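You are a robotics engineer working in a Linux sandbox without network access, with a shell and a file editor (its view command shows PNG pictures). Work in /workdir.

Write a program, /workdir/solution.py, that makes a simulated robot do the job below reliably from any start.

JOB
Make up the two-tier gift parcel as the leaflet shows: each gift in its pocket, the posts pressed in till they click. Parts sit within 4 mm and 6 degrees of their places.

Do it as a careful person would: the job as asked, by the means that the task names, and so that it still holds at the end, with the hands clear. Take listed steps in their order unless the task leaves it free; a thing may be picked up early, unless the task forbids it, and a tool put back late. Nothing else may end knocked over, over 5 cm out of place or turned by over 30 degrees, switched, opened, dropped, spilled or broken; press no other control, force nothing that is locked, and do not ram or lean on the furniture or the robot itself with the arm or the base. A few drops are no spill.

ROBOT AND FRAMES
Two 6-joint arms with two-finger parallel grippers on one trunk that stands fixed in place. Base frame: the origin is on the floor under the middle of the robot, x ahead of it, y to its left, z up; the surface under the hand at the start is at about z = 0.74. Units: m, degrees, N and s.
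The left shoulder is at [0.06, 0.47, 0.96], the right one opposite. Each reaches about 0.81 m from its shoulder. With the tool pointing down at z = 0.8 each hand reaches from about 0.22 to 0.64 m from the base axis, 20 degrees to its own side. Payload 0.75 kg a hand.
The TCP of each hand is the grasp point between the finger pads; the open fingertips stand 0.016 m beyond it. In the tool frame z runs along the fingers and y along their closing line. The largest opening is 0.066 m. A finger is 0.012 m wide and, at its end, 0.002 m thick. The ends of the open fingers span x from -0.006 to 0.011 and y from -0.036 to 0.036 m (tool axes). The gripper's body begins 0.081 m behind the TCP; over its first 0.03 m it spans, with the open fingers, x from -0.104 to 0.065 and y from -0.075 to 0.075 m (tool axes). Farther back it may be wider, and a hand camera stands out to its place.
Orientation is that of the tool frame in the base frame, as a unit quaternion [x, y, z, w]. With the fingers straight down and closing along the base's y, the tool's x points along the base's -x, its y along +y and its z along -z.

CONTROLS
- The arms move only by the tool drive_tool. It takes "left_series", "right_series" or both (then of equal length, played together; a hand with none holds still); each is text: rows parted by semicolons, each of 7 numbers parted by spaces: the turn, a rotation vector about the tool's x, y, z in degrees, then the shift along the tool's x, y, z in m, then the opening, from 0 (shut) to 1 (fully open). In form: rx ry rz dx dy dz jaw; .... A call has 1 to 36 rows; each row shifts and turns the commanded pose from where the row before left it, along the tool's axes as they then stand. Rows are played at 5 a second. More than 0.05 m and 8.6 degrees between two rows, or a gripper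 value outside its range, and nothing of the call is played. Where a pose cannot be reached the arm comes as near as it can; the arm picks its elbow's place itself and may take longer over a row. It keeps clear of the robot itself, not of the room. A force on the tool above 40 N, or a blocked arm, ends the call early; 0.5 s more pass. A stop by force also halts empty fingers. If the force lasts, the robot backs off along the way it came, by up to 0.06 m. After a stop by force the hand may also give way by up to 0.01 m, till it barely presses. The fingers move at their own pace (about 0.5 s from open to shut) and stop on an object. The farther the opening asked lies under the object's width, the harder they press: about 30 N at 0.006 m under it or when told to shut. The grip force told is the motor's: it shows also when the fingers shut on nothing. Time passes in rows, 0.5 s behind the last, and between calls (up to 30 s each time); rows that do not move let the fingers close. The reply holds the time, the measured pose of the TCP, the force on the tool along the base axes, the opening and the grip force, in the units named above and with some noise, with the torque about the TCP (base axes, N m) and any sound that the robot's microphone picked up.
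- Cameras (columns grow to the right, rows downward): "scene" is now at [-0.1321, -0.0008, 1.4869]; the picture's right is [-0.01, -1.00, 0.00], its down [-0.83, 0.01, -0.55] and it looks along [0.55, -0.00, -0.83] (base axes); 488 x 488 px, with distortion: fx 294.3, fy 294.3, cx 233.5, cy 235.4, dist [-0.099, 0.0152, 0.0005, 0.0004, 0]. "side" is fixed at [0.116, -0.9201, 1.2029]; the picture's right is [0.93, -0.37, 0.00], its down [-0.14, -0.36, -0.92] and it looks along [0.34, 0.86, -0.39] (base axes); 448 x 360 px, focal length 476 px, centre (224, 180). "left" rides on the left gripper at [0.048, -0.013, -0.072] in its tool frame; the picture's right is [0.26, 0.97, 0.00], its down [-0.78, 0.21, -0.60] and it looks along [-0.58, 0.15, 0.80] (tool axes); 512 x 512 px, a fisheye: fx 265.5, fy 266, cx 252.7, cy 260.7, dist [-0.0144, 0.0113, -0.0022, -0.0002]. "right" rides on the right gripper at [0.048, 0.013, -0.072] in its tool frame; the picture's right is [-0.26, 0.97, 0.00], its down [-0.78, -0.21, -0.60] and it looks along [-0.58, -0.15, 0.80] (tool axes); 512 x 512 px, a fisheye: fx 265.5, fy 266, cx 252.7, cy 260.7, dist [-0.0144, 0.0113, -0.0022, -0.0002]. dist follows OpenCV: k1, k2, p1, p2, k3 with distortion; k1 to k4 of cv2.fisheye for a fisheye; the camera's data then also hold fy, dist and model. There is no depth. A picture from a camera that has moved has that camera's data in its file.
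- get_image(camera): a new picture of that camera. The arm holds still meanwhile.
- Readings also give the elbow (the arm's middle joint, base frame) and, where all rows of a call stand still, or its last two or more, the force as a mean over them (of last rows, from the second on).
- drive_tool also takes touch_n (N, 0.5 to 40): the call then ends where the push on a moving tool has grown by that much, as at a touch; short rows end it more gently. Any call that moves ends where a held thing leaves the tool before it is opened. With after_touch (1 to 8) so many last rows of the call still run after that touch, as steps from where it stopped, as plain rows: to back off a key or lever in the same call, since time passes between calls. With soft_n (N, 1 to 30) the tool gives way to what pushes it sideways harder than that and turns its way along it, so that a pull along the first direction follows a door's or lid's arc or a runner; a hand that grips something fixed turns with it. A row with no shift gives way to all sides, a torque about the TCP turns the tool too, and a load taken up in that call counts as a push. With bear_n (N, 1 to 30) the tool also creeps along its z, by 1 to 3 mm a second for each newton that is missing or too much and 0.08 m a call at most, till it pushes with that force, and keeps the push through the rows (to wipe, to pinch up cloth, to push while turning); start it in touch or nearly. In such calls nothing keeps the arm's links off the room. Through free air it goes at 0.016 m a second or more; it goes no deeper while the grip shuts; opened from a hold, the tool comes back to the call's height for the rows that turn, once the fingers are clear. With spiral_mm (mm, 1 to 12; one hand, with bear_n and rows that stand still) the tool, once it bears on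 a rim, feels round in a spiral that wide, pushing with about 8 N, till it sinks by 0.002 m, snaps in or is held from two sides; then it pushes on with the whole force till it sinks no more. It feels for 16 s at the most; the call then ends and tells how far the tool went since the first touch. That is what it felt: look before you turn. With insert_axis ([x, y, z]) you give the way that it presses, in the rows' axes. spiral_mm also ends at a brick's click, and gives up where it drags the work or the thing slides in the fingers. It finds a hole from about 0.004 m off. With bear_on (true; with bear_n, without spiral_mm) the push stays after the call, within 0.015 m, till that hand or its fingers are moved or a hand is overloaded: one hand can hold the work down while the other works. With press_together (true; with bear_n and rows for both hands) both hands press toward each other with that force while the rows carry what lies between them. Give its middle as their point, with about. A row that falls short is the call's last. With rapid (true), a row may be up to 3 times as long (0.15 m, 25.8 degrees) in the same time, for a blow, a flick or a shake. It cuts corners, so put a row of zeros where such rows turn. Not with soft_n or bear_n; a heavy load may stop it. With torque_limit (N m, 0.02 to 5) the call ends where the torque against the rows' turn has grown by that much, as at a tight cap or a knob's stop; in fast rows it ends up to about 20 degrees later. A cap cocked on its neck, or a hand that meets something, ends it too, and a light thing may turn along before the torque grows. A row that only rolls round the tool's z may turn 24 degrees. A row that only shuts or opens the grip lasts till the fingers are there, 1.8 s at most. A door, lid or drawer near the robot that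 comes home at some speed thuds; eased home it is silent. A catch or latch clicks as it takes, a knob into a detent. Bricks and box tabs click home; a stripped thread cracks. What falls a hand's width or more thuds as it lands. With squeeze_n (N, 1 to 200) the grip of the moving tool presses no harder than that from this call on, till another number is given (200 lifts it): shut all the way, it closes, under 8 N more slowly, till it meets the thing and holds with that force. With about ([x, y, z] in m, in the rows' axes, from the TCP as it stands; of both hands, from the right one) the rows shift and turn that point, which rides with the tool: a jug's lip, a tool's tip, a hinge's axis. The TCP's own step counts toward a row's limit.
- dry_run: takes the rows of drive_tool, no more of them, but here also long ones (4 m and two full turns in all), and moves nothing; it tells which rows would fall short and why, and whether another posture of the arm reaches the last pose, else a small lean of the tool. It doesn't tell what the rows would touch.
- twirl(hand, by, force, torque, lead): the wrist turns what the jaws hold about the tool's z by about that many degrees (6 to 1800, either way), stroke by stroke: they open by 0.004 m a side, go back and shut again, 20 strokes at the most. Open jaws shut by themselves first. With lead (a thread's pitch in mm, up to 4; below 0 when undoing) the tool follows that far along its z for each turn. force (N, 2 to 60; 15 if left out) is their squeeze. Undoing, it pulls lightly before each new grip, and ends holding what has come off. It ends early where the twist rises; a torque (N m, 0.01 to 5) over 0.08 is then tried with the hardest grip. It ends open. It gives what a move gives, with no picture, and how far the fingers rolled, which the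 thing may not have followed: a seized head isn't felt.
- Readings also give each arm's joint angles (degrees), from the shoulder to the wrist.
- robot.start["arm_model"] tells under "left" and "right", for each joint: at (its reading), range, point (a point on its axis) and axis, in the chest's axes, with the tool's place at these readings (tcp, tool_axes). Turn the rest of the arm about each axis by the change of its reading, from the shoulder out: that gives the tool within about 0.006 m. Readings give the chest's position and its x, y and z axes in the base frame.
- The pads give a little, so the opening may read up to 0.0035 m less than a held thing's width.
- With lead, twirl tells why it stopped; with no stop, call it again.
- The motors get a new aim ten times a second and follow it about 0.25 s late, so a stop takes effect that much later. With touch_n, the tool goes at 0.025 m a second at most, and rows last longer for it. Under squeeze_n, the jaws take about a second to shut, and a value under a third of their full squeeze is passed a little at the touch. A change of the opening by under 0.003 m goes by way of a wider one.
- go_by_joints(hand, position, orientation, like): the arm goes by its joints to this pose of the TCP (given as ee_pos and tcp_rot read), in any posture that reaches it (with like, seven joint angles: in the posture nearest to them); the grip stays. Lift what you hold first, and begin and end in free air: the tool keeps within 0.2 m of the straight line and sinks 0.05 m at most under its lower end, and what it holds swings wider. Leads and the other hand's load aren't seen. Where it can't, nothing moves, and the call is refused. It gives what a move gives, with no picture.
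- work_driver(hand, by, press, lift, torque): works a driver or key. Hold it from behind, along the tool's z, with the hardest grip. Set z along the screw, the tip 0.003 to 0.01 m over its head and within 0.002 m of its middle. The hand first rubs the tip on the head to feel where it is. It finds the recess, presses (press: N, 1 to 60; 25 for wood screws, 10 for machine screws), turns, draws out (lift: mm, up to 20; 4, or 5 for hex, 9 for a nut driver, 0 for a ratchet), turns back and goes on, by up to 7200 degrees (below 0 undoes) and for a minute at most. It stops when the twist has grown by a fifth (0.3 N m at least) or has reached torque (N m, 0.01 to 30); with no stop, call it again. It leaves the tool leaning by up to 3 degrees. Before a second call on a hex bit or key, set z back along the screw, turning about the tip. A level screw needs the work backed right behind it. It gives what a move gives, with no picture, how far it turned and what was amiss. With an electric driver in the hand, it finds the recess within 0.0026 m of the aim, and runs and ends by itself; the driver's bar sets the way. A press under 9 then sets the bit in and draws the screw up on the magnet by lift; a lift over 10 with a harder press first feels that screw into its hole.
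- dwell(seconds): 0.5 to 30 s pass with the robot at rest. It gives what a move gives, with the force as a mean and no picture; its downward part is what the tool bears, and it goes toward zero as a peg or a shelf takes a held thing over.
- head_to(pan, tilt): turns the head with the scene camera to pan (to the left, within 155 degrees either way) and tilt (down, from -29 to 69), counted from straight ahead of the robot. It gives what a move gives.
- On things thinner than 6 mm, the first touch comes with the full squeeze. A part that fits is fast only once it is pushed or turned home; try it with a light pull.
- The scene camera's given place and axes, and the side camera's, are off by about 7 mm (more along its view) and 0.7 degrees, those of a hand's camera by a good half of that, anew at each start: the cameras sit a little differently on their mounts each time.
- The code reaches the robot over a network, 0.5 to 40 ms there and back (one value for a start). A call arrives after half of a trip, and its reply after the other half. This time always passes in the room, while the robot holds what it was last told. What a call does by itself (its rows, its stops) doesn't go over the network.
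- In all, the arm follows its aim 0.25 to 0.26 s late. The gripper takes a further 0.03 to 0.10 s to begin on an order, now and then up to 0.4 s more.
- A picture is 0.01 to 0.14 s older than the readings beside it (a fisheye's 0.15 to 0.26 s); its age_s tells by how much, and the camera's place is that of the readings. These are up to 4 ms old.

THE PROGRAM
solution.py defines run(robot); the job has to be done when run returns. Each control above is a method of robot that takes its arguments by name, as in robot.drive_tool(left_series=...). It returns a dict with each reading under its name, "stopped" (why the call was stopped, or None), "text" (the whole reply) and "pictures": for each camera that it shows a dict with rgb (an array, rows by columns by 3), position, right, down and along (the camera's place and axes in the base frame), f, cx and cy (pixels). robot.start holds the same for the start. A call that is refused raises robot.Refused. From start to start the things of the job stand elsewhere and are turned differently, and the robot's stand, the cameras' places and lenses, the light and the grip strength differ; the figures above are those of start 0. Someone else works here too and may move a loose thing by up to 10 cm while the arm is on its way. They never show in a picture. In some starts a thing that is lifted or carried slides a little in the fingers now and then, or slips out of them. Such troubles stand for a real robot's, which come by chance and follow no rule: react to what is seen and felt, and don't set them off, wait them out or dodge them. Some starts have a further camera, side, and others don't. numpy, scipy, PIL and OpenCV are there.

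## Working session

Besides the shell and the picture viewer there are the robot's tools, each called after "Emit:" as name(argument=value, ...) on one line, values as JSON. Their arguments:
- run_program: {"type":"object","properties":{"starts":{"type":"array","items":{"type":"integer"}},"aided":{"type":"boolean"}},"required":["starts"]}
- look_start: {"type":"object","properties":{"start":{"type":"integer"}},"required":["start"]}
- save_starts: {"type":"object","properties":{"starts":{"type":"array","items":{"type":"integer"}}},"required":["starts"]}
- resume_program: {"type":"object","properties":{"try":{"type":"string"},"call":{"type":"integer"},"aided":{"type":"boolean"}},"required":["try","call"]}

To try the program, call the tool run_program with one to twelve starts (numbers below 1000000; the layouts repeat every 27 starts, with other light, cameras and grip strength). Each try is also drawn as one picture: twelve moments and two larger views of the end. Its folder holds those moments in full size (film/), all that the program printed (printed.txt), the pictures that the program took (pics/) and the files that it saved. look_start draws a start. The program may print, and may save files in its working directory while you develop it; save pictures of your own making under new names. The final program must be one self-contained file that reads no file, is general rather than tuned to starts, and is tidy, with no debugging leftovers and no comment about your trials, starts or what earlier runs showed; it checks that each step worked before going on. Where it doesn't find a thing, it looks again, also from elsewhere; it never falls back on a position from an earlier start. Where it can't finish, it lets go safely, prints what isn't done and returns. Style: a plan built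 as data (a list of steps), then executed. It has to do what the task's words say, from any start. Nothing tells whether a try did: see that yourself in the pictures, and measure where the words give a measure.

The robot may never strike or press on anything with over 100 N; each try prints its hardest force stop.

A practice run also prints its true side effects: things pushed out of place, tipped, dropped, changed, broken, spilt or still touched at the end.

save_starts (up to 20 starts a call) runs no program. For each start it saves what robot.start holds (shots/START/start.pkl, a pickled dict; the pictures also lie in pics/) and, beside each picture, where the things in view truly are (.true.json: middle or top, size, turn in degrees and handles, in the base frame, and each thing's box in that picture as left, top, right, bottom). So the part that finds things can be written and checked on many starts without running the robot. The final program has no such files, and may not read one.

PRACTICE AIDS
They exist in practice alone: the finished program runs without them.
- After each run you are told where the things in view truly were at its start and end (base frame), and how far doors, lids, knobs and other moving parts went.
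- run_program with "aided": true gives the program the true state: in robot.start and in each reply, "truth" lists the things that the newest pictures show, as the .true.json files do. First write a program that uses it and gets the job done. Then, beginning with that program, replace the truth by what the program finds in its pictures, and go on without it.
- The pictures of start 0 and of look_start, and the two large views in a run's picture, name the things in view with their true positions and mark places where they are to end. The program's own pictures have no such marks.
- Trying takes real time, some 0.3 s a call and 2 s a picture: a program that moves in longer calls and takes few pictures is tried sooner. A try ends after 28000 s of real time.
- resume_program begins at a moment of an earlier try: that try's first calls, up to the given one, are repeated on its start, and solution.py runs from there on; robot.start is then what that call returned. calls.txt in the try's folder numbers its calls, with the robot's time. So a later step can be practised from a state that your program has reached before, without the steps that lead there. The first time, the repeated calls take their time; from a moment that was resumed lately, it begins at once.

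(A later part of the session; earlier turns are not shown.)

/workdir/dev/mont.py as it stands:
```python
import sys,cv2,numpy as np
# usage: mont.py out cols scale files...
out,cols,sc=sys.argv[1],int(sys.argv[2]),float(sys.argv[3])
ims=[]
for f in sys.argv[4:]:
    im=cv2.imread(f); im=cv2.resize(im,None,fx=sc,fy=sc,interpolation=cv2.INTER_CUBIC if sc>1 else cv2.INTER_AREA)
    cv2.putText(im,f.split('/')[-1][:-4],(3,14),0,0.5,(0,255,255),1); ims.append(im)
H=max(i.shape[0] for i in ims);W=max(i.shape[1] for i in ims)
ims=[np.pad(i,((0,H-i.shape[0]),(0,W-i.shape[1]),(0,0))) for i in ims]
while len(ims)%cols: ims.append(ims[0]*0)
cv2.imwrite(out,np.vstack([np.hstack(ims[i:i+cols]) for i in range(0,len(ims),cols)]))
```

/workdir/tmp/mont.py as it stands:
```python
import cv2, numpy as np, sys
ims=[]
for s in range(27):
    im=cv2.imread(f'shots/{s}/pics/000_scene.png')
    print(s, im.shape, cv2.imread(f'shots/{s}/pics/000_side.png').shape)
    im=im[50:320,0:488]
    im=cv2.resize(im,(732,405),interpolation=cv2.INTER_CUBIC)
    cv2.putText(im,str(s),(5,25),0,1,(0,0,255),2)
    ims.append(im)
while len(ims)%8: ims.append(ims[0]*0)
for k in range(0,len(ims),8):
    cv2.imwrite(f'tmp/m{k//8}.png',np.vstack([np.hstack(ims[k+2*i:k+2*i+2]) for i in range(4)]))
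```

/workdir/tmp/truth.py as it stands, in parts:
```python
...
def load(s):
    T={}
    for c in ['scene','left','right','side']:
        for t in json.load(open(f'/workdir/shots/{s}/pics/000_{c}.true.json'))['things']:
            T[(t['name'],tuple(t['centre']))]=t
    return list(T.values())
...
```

View /workdir/tmp/m.png

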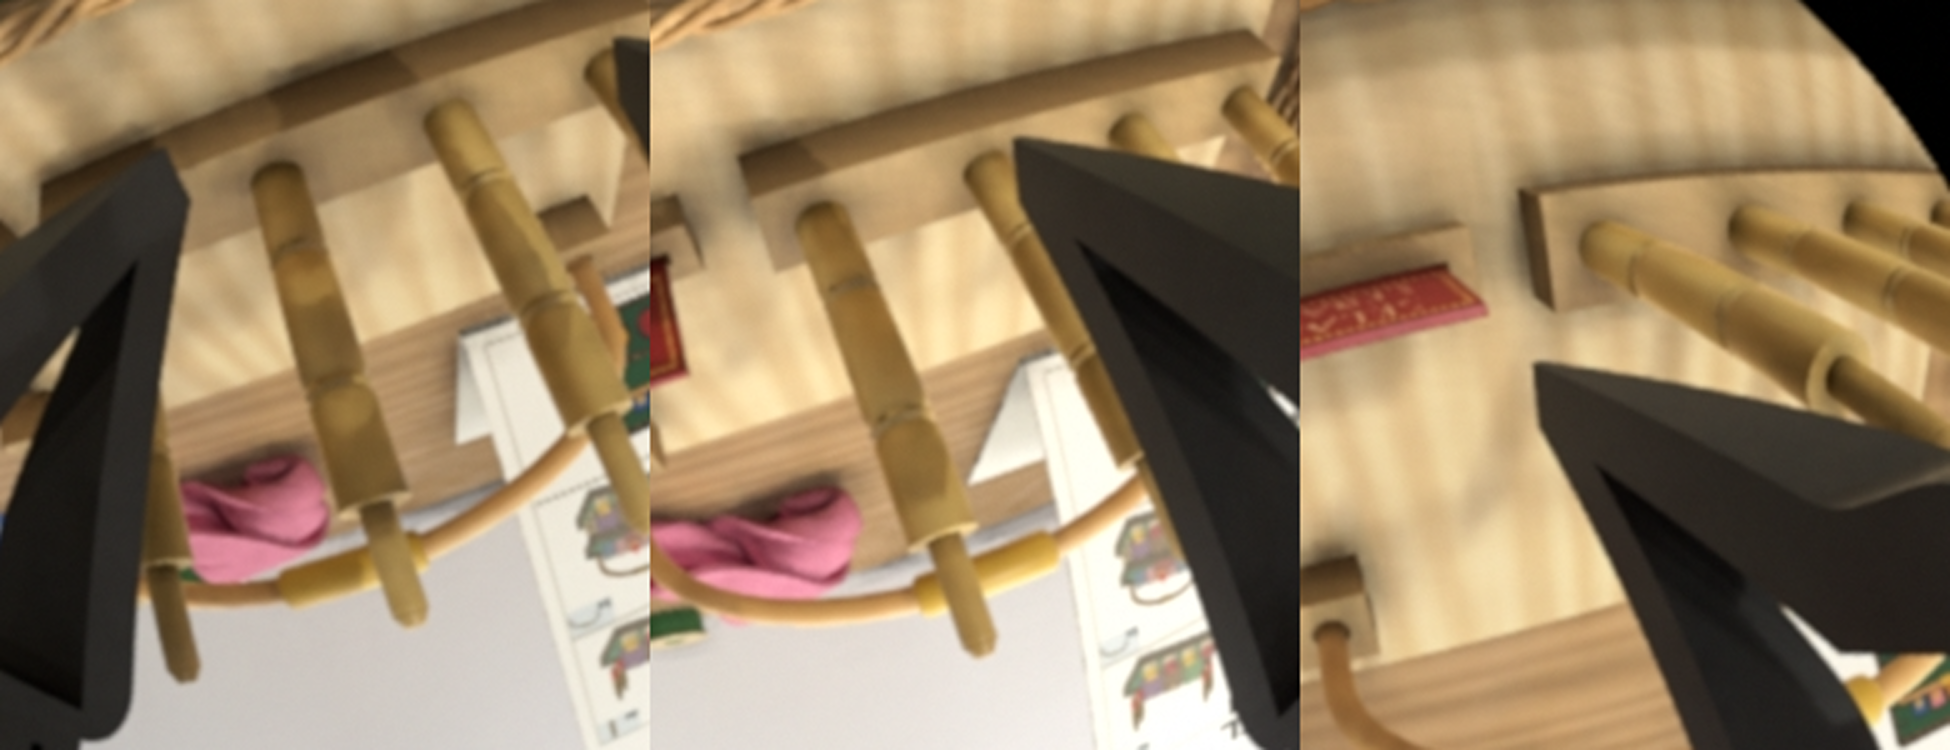

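```bash
cd /workdir; python3 dev/mont.py tmp/m.png 5 0.75 $(for s in 0 2 5 7 9 11 12 13 16 17 19 22 23 25 26; do echo shots/$s/pics/000_left.png; done)
```

```text
(no output)
```

View /workdir/tmp/m.png

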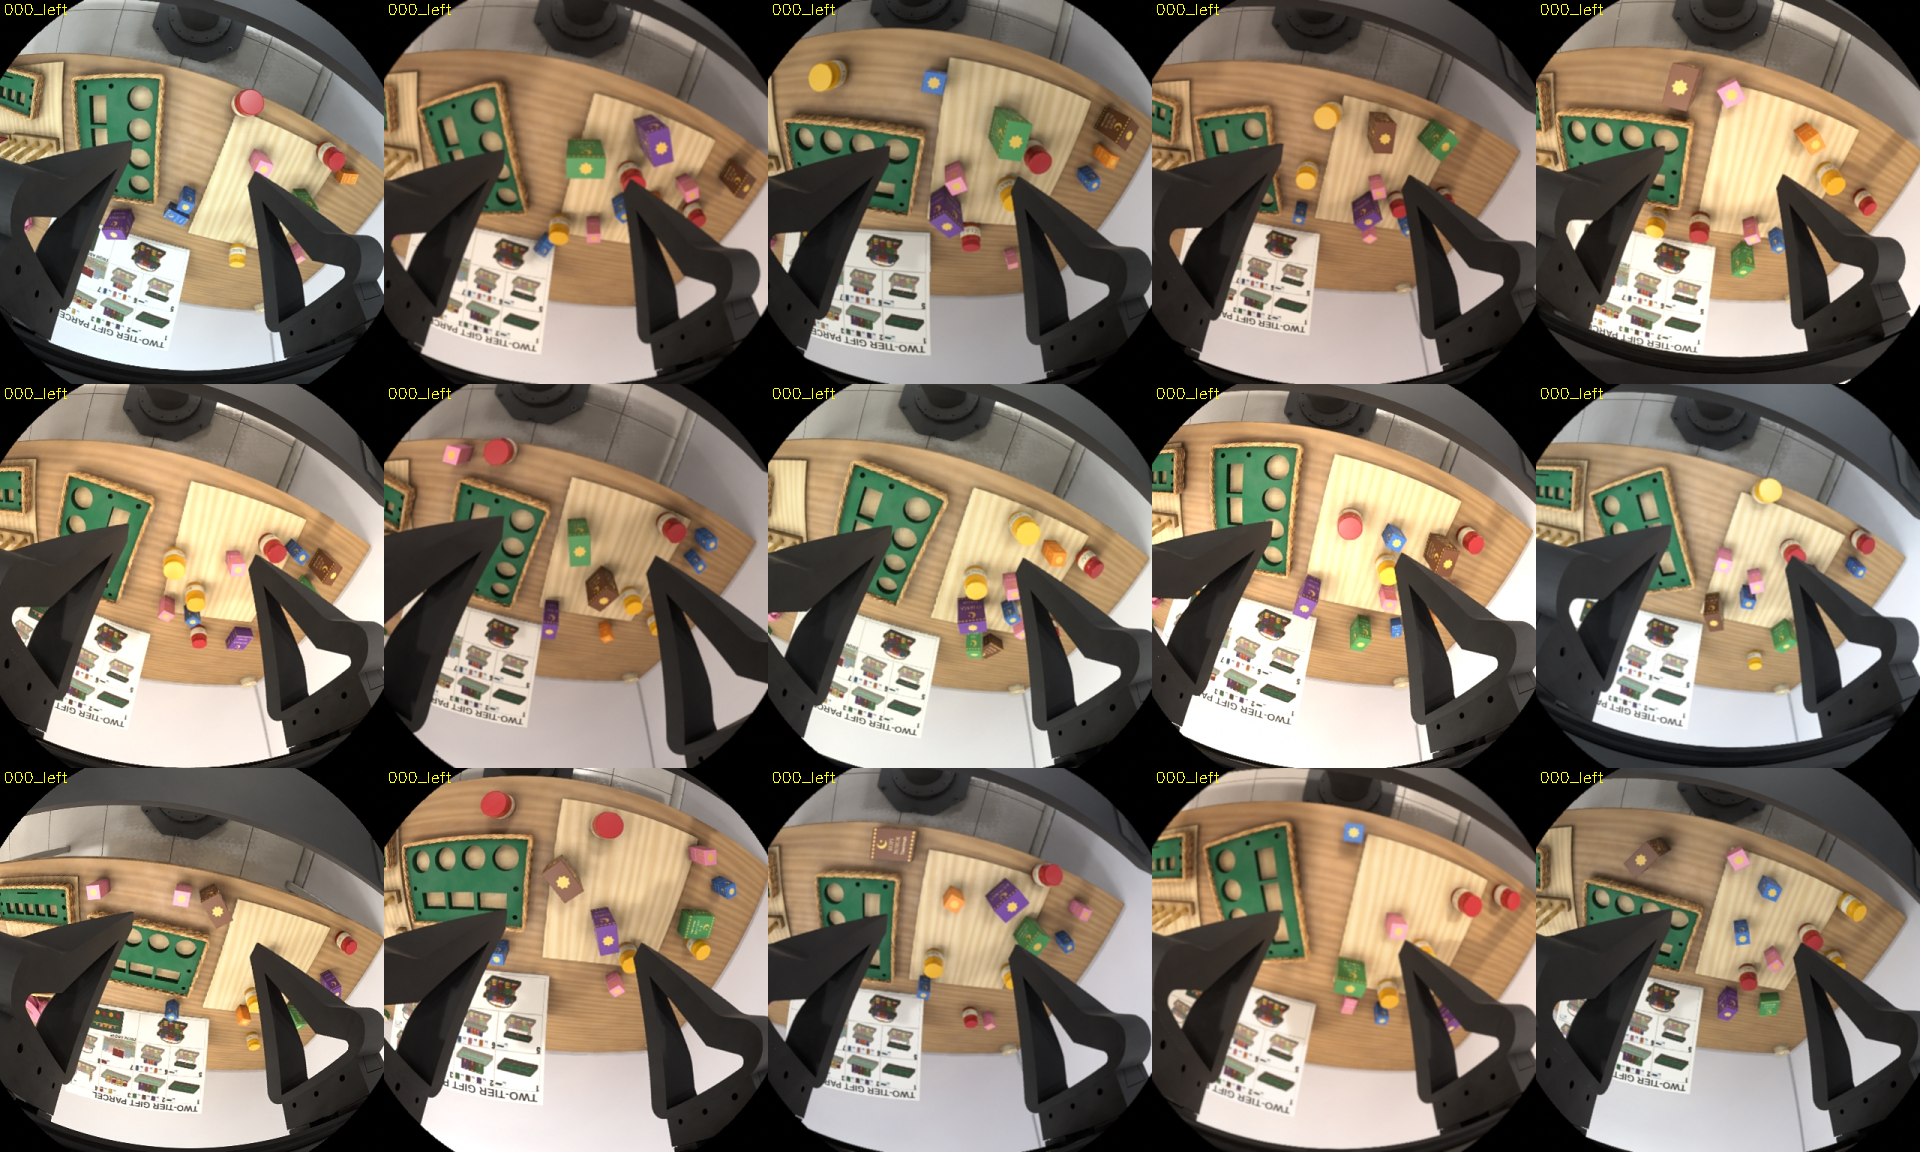

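```bash
cd /workdir/dev; python3 -c "
import pickle
L=pickle.load(open('/workdir/runs/007_start21/log.pkl','rb'))
e=[x for x in L if x['kind']=='pic'][3]
print({k:v for k,v in e['pic'].items() if k!='rgb'}); print(e['keys']); print({k:v for k,v in e['reply'].items() if k!='truth'})
s=pickle.load(open('/workdir/shots/3/start.pkl','rb')); print({k:v for k,v in s['pictures']['scene'].items() if k!='rgb'}); print(s['arm_model']['right'])
import numpy as np
for i in range(27):
    s=pickle.load(open(f'/workdir/shots/{i}/start.pkl','rb')); print(s['chest position'],s['chest axes'][0],end=' ')
"
```

```text
{'position': array([ 0.3272, -0.1454,  0.9689]), 'right': array([-0.4412,  0.8669, -0.2322]), 'down': array([0.3507, 0.4046, 0.8446]), 'along': array([ 0.8261,  0.2912, -0.4826]), 'f': 265.5, 'cx': 252.7, 'cy': 260.7, 'fy': 266.0, 'dist': array([-0.0144,  0.0113, -0.0022, -0.0002]), 'model': 'fisheye', 'age_s': 0.226}
['stopped', 'text', 'taken', 'truth', 'pictures']
{'stopped': None, 'text': "t: 15.6\nleft_ee_pos: [0.299, 0.5003, 1.0474]\nleft_tcp_rot: [0.0, 1.0, -0.007, -0.007]\nleft_force: [3.9, -0.2, 1.8]\nleft_mean force: [3.06, 0.34, 0.97]\nleft_wrist_torque: [0.02, 0.1, 0.0]\nleft_grip_width: 0.0661\nleft_grasp_force: 0.0\nleft_joint angles: [-7.7, -21.7, 0.0, 114.3, 0.7, 88.3, -7.7]\nleft_elbow: [0.0071, 0.4619, 1.2606]\nright_ee_pos: [0.3975, -0.1211, 0.9235]\nright_tcp_rot: [-0.369, 0.9, -0.092, 0.214]\nright_force: [2.2, 3.9, -2.5]\nright_mean force: [3.18, 3.68, -2.67]\nright_wrist_torque: [0.13, -0.06, 0.09]\nright_grip_width: 0.0661\nright_grasp_force: 0.1\nright_joint angles: [54.8, 19.2, 0.0, 94.9, -27.8, 53.5, 24.5]\nright_elbow: [0.1504, -0.3461, 1.221]\nright joints allow a turn about the tool's z of: [150.0, -200.0]\nchest position: [-0.0001, 0.0001, 0.96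]\nchest axes: [[1.0, 0.0, 0.0], [0.0, 1.0, 0.0], [0.0, 0.0, 1.0]]\nhead pan, tilt: [5.7, 54.9]", 't': 15.6, 'left_ee_pos': [0.299, 0.5003, 1.0474], 'left_tcp_rot': [0.0, 1.0, -0.007, -0.007], 'left_force': [3.9, -0.2, 1.8], 'left_mean force': [3.06, 0.34, 0.97], 'left_wrist_torque': [0.02, 0.1, 0.0], 'left_grip_width': 0.0661, 'left_grasp_force': 0.0, 'left_joint angles': [-7.7, -21.7, 0.0, 114.3, 0.7, 88.3, -7.7], 'left_elbow': [0.0071, 0.4619, 1.2606], 'right_ee_pos': [0.3975, -0.1211, 0.9235], 'right_tcp_rot': [-0.369, 0.9, -0.092, 0.214], 'right_force': [2.2, 3.9, -2.5], 'right_mean force': [3.18, 3.68, -2.67], 'right_wrist_torque': [0.13, -0.06, 0.09], 'right_grip_width': 0.0661, 'right_grasp_force': 0.1, 'right_joint angles': [54.8, 19.2, 0.0, 94.9, -27.8, 53.5, 24.5], 'right_elbow': [0.1504, -0.3461, 1.221], "right joints allow a turn about the tool's z of": [150.0, -200.0], 'chest position': [-0.0001, 0.0001, 0.96], 'chest axes': [[1.0, 0.0, 0.0], [0.0, 1.0, 0.0], [0.0, 0.0, 1.0]], 'head pan, tilt': [5.7, 54.9]}
{'position': array([-0.1191,  0.0083,  1.5052]), 'right': array([ 0.0939, -0.9956,  0.    ]), 'down': array([-0.6882, -0.0649, -0.7226]), 'along': array([ 0.7194,  0.0679, -0.6913]), 'f': 276.3, 'cx': 233.5, 'cy': 235.4, 'fy': 276.3, 'dist': array([-0.099 ,  0.0152,  0.0005,  0.0004,  0.    ]), 'model': 'radial', 'age_s': 0.039}
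{'at': [59.86, 11.26, 0.0, 71.03, 0.07, 98.44, 59.74], 'range': [[-175.0, 175.0], [-104.0, 70.0], [0.0, 0.0], [2.0, 178.0], [-175.0, 175.0], [-105.0, 126.0], [-175.0, 175.0]], 'point': [[0.06, -0.47, -0.0481], [0.06, -0.47, 0.0], [0.06, -0.47, 0.0], [0.1187, -0.3688, 0.2826], [0.2182, -0.1974, 0.3095], [0.268, -0.1117, 0.3229], [0.2672, -0.1128, 0.2181]], 'axis': [[0.0, 0.0, 1.0], [-0.8648, 0.5021, 0.0], [0.0, 0.0, 0.0], [-0.8648, 0.5021, 0.0], [0.4975, 0.857, 0.1342], [-0.8649, 0.5019, 0.0012], [-0.0074, -0.0104, -0.9999]], 'slides': [False, False, False, False, False, False, False], 'tcp': [0.2666, -0.1138, 0.1231], 'tool_axes': [[-1.0, -0.0014, 0.0066], [-0.0015, 0.9999, -0.0103], [-0.0066, -0.0104, -0.9999]]}
[-0.0, -0.0001, 0.96] [1.0, 0.0004, 0.0] [-0.0, 0.0002, 0.96] [1.0, 0.0004, 0.0] [0.0001, 0.0, 0.96] [1.0, 0.0, 0.0] [0.0, 0.0001, 0.9599] [1.0, 0.0, 0.0] [-0.0001, -0.0001, 0.96] [1.0, 0.0, 0.0] [0.0, 0.0, 0.96] [1.0, 0.0, 0.0] [0.0, 0.0001, 0.9601] [1.0, 0.0, 0.0] [-0.0, 0.0, 0.96] [1.0, 0.0, 0.0] [-0.0001, -0.0001, 0.9601] [1.0, 0.0, 0.0] [0.0, 0.0001, 0.96] [1.0, 0.0004, 0.0] [0.0001, -0.0001, 0.9598] [1.0, 0.0004, 0.0] [0.0002, -0.0, 0.9599] [1.0, 0.0, 0.0] [0.0001, -0.0, 0.9601] [1.0, 0.0004, 0.0] [0.0001, 0.0001, 0.9601] [1.0, 0.0004, 0.0] [-0.0, 0.0001, 0.9599] [1.0, 0.0004, 0.0] [-0.0, -0.0001, 0.9601] [1.0, 0.0, 0.0] [0.0, -0.0002, 0.96] [1.0, 0.0004, 0.0] [0.0, -0.0001, 0.96] [1.0, 0.0, 0.0] [-0.0, 0.0, 0.9599] [1.0, 0.0, 0.0] [-0.0001, 0.0, 0.96] [1.0, 0.0004, 0.0] [-0.0001, -0.0, 0.9599] [1.0, 0.0, 0.0] [-0.0001, 0.0001, 0.96] [1.0, 0.0004, 0.0] [-0.0, 0.0001, 0.9601] [1.0, 0.0, 0.0] [0.0, 0.0001, 0.96] [1.0, 0.0004, 0.0] [-0.0, -0.0, 0.9599] [1.0, 0.0, 0.0] [-0.0001, 0.0001, 0.9598] [1.0, 0.0, 0.0] [0.0001, -0.0001, 0.9602] [1.0, 0.0, 0.0] 
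```

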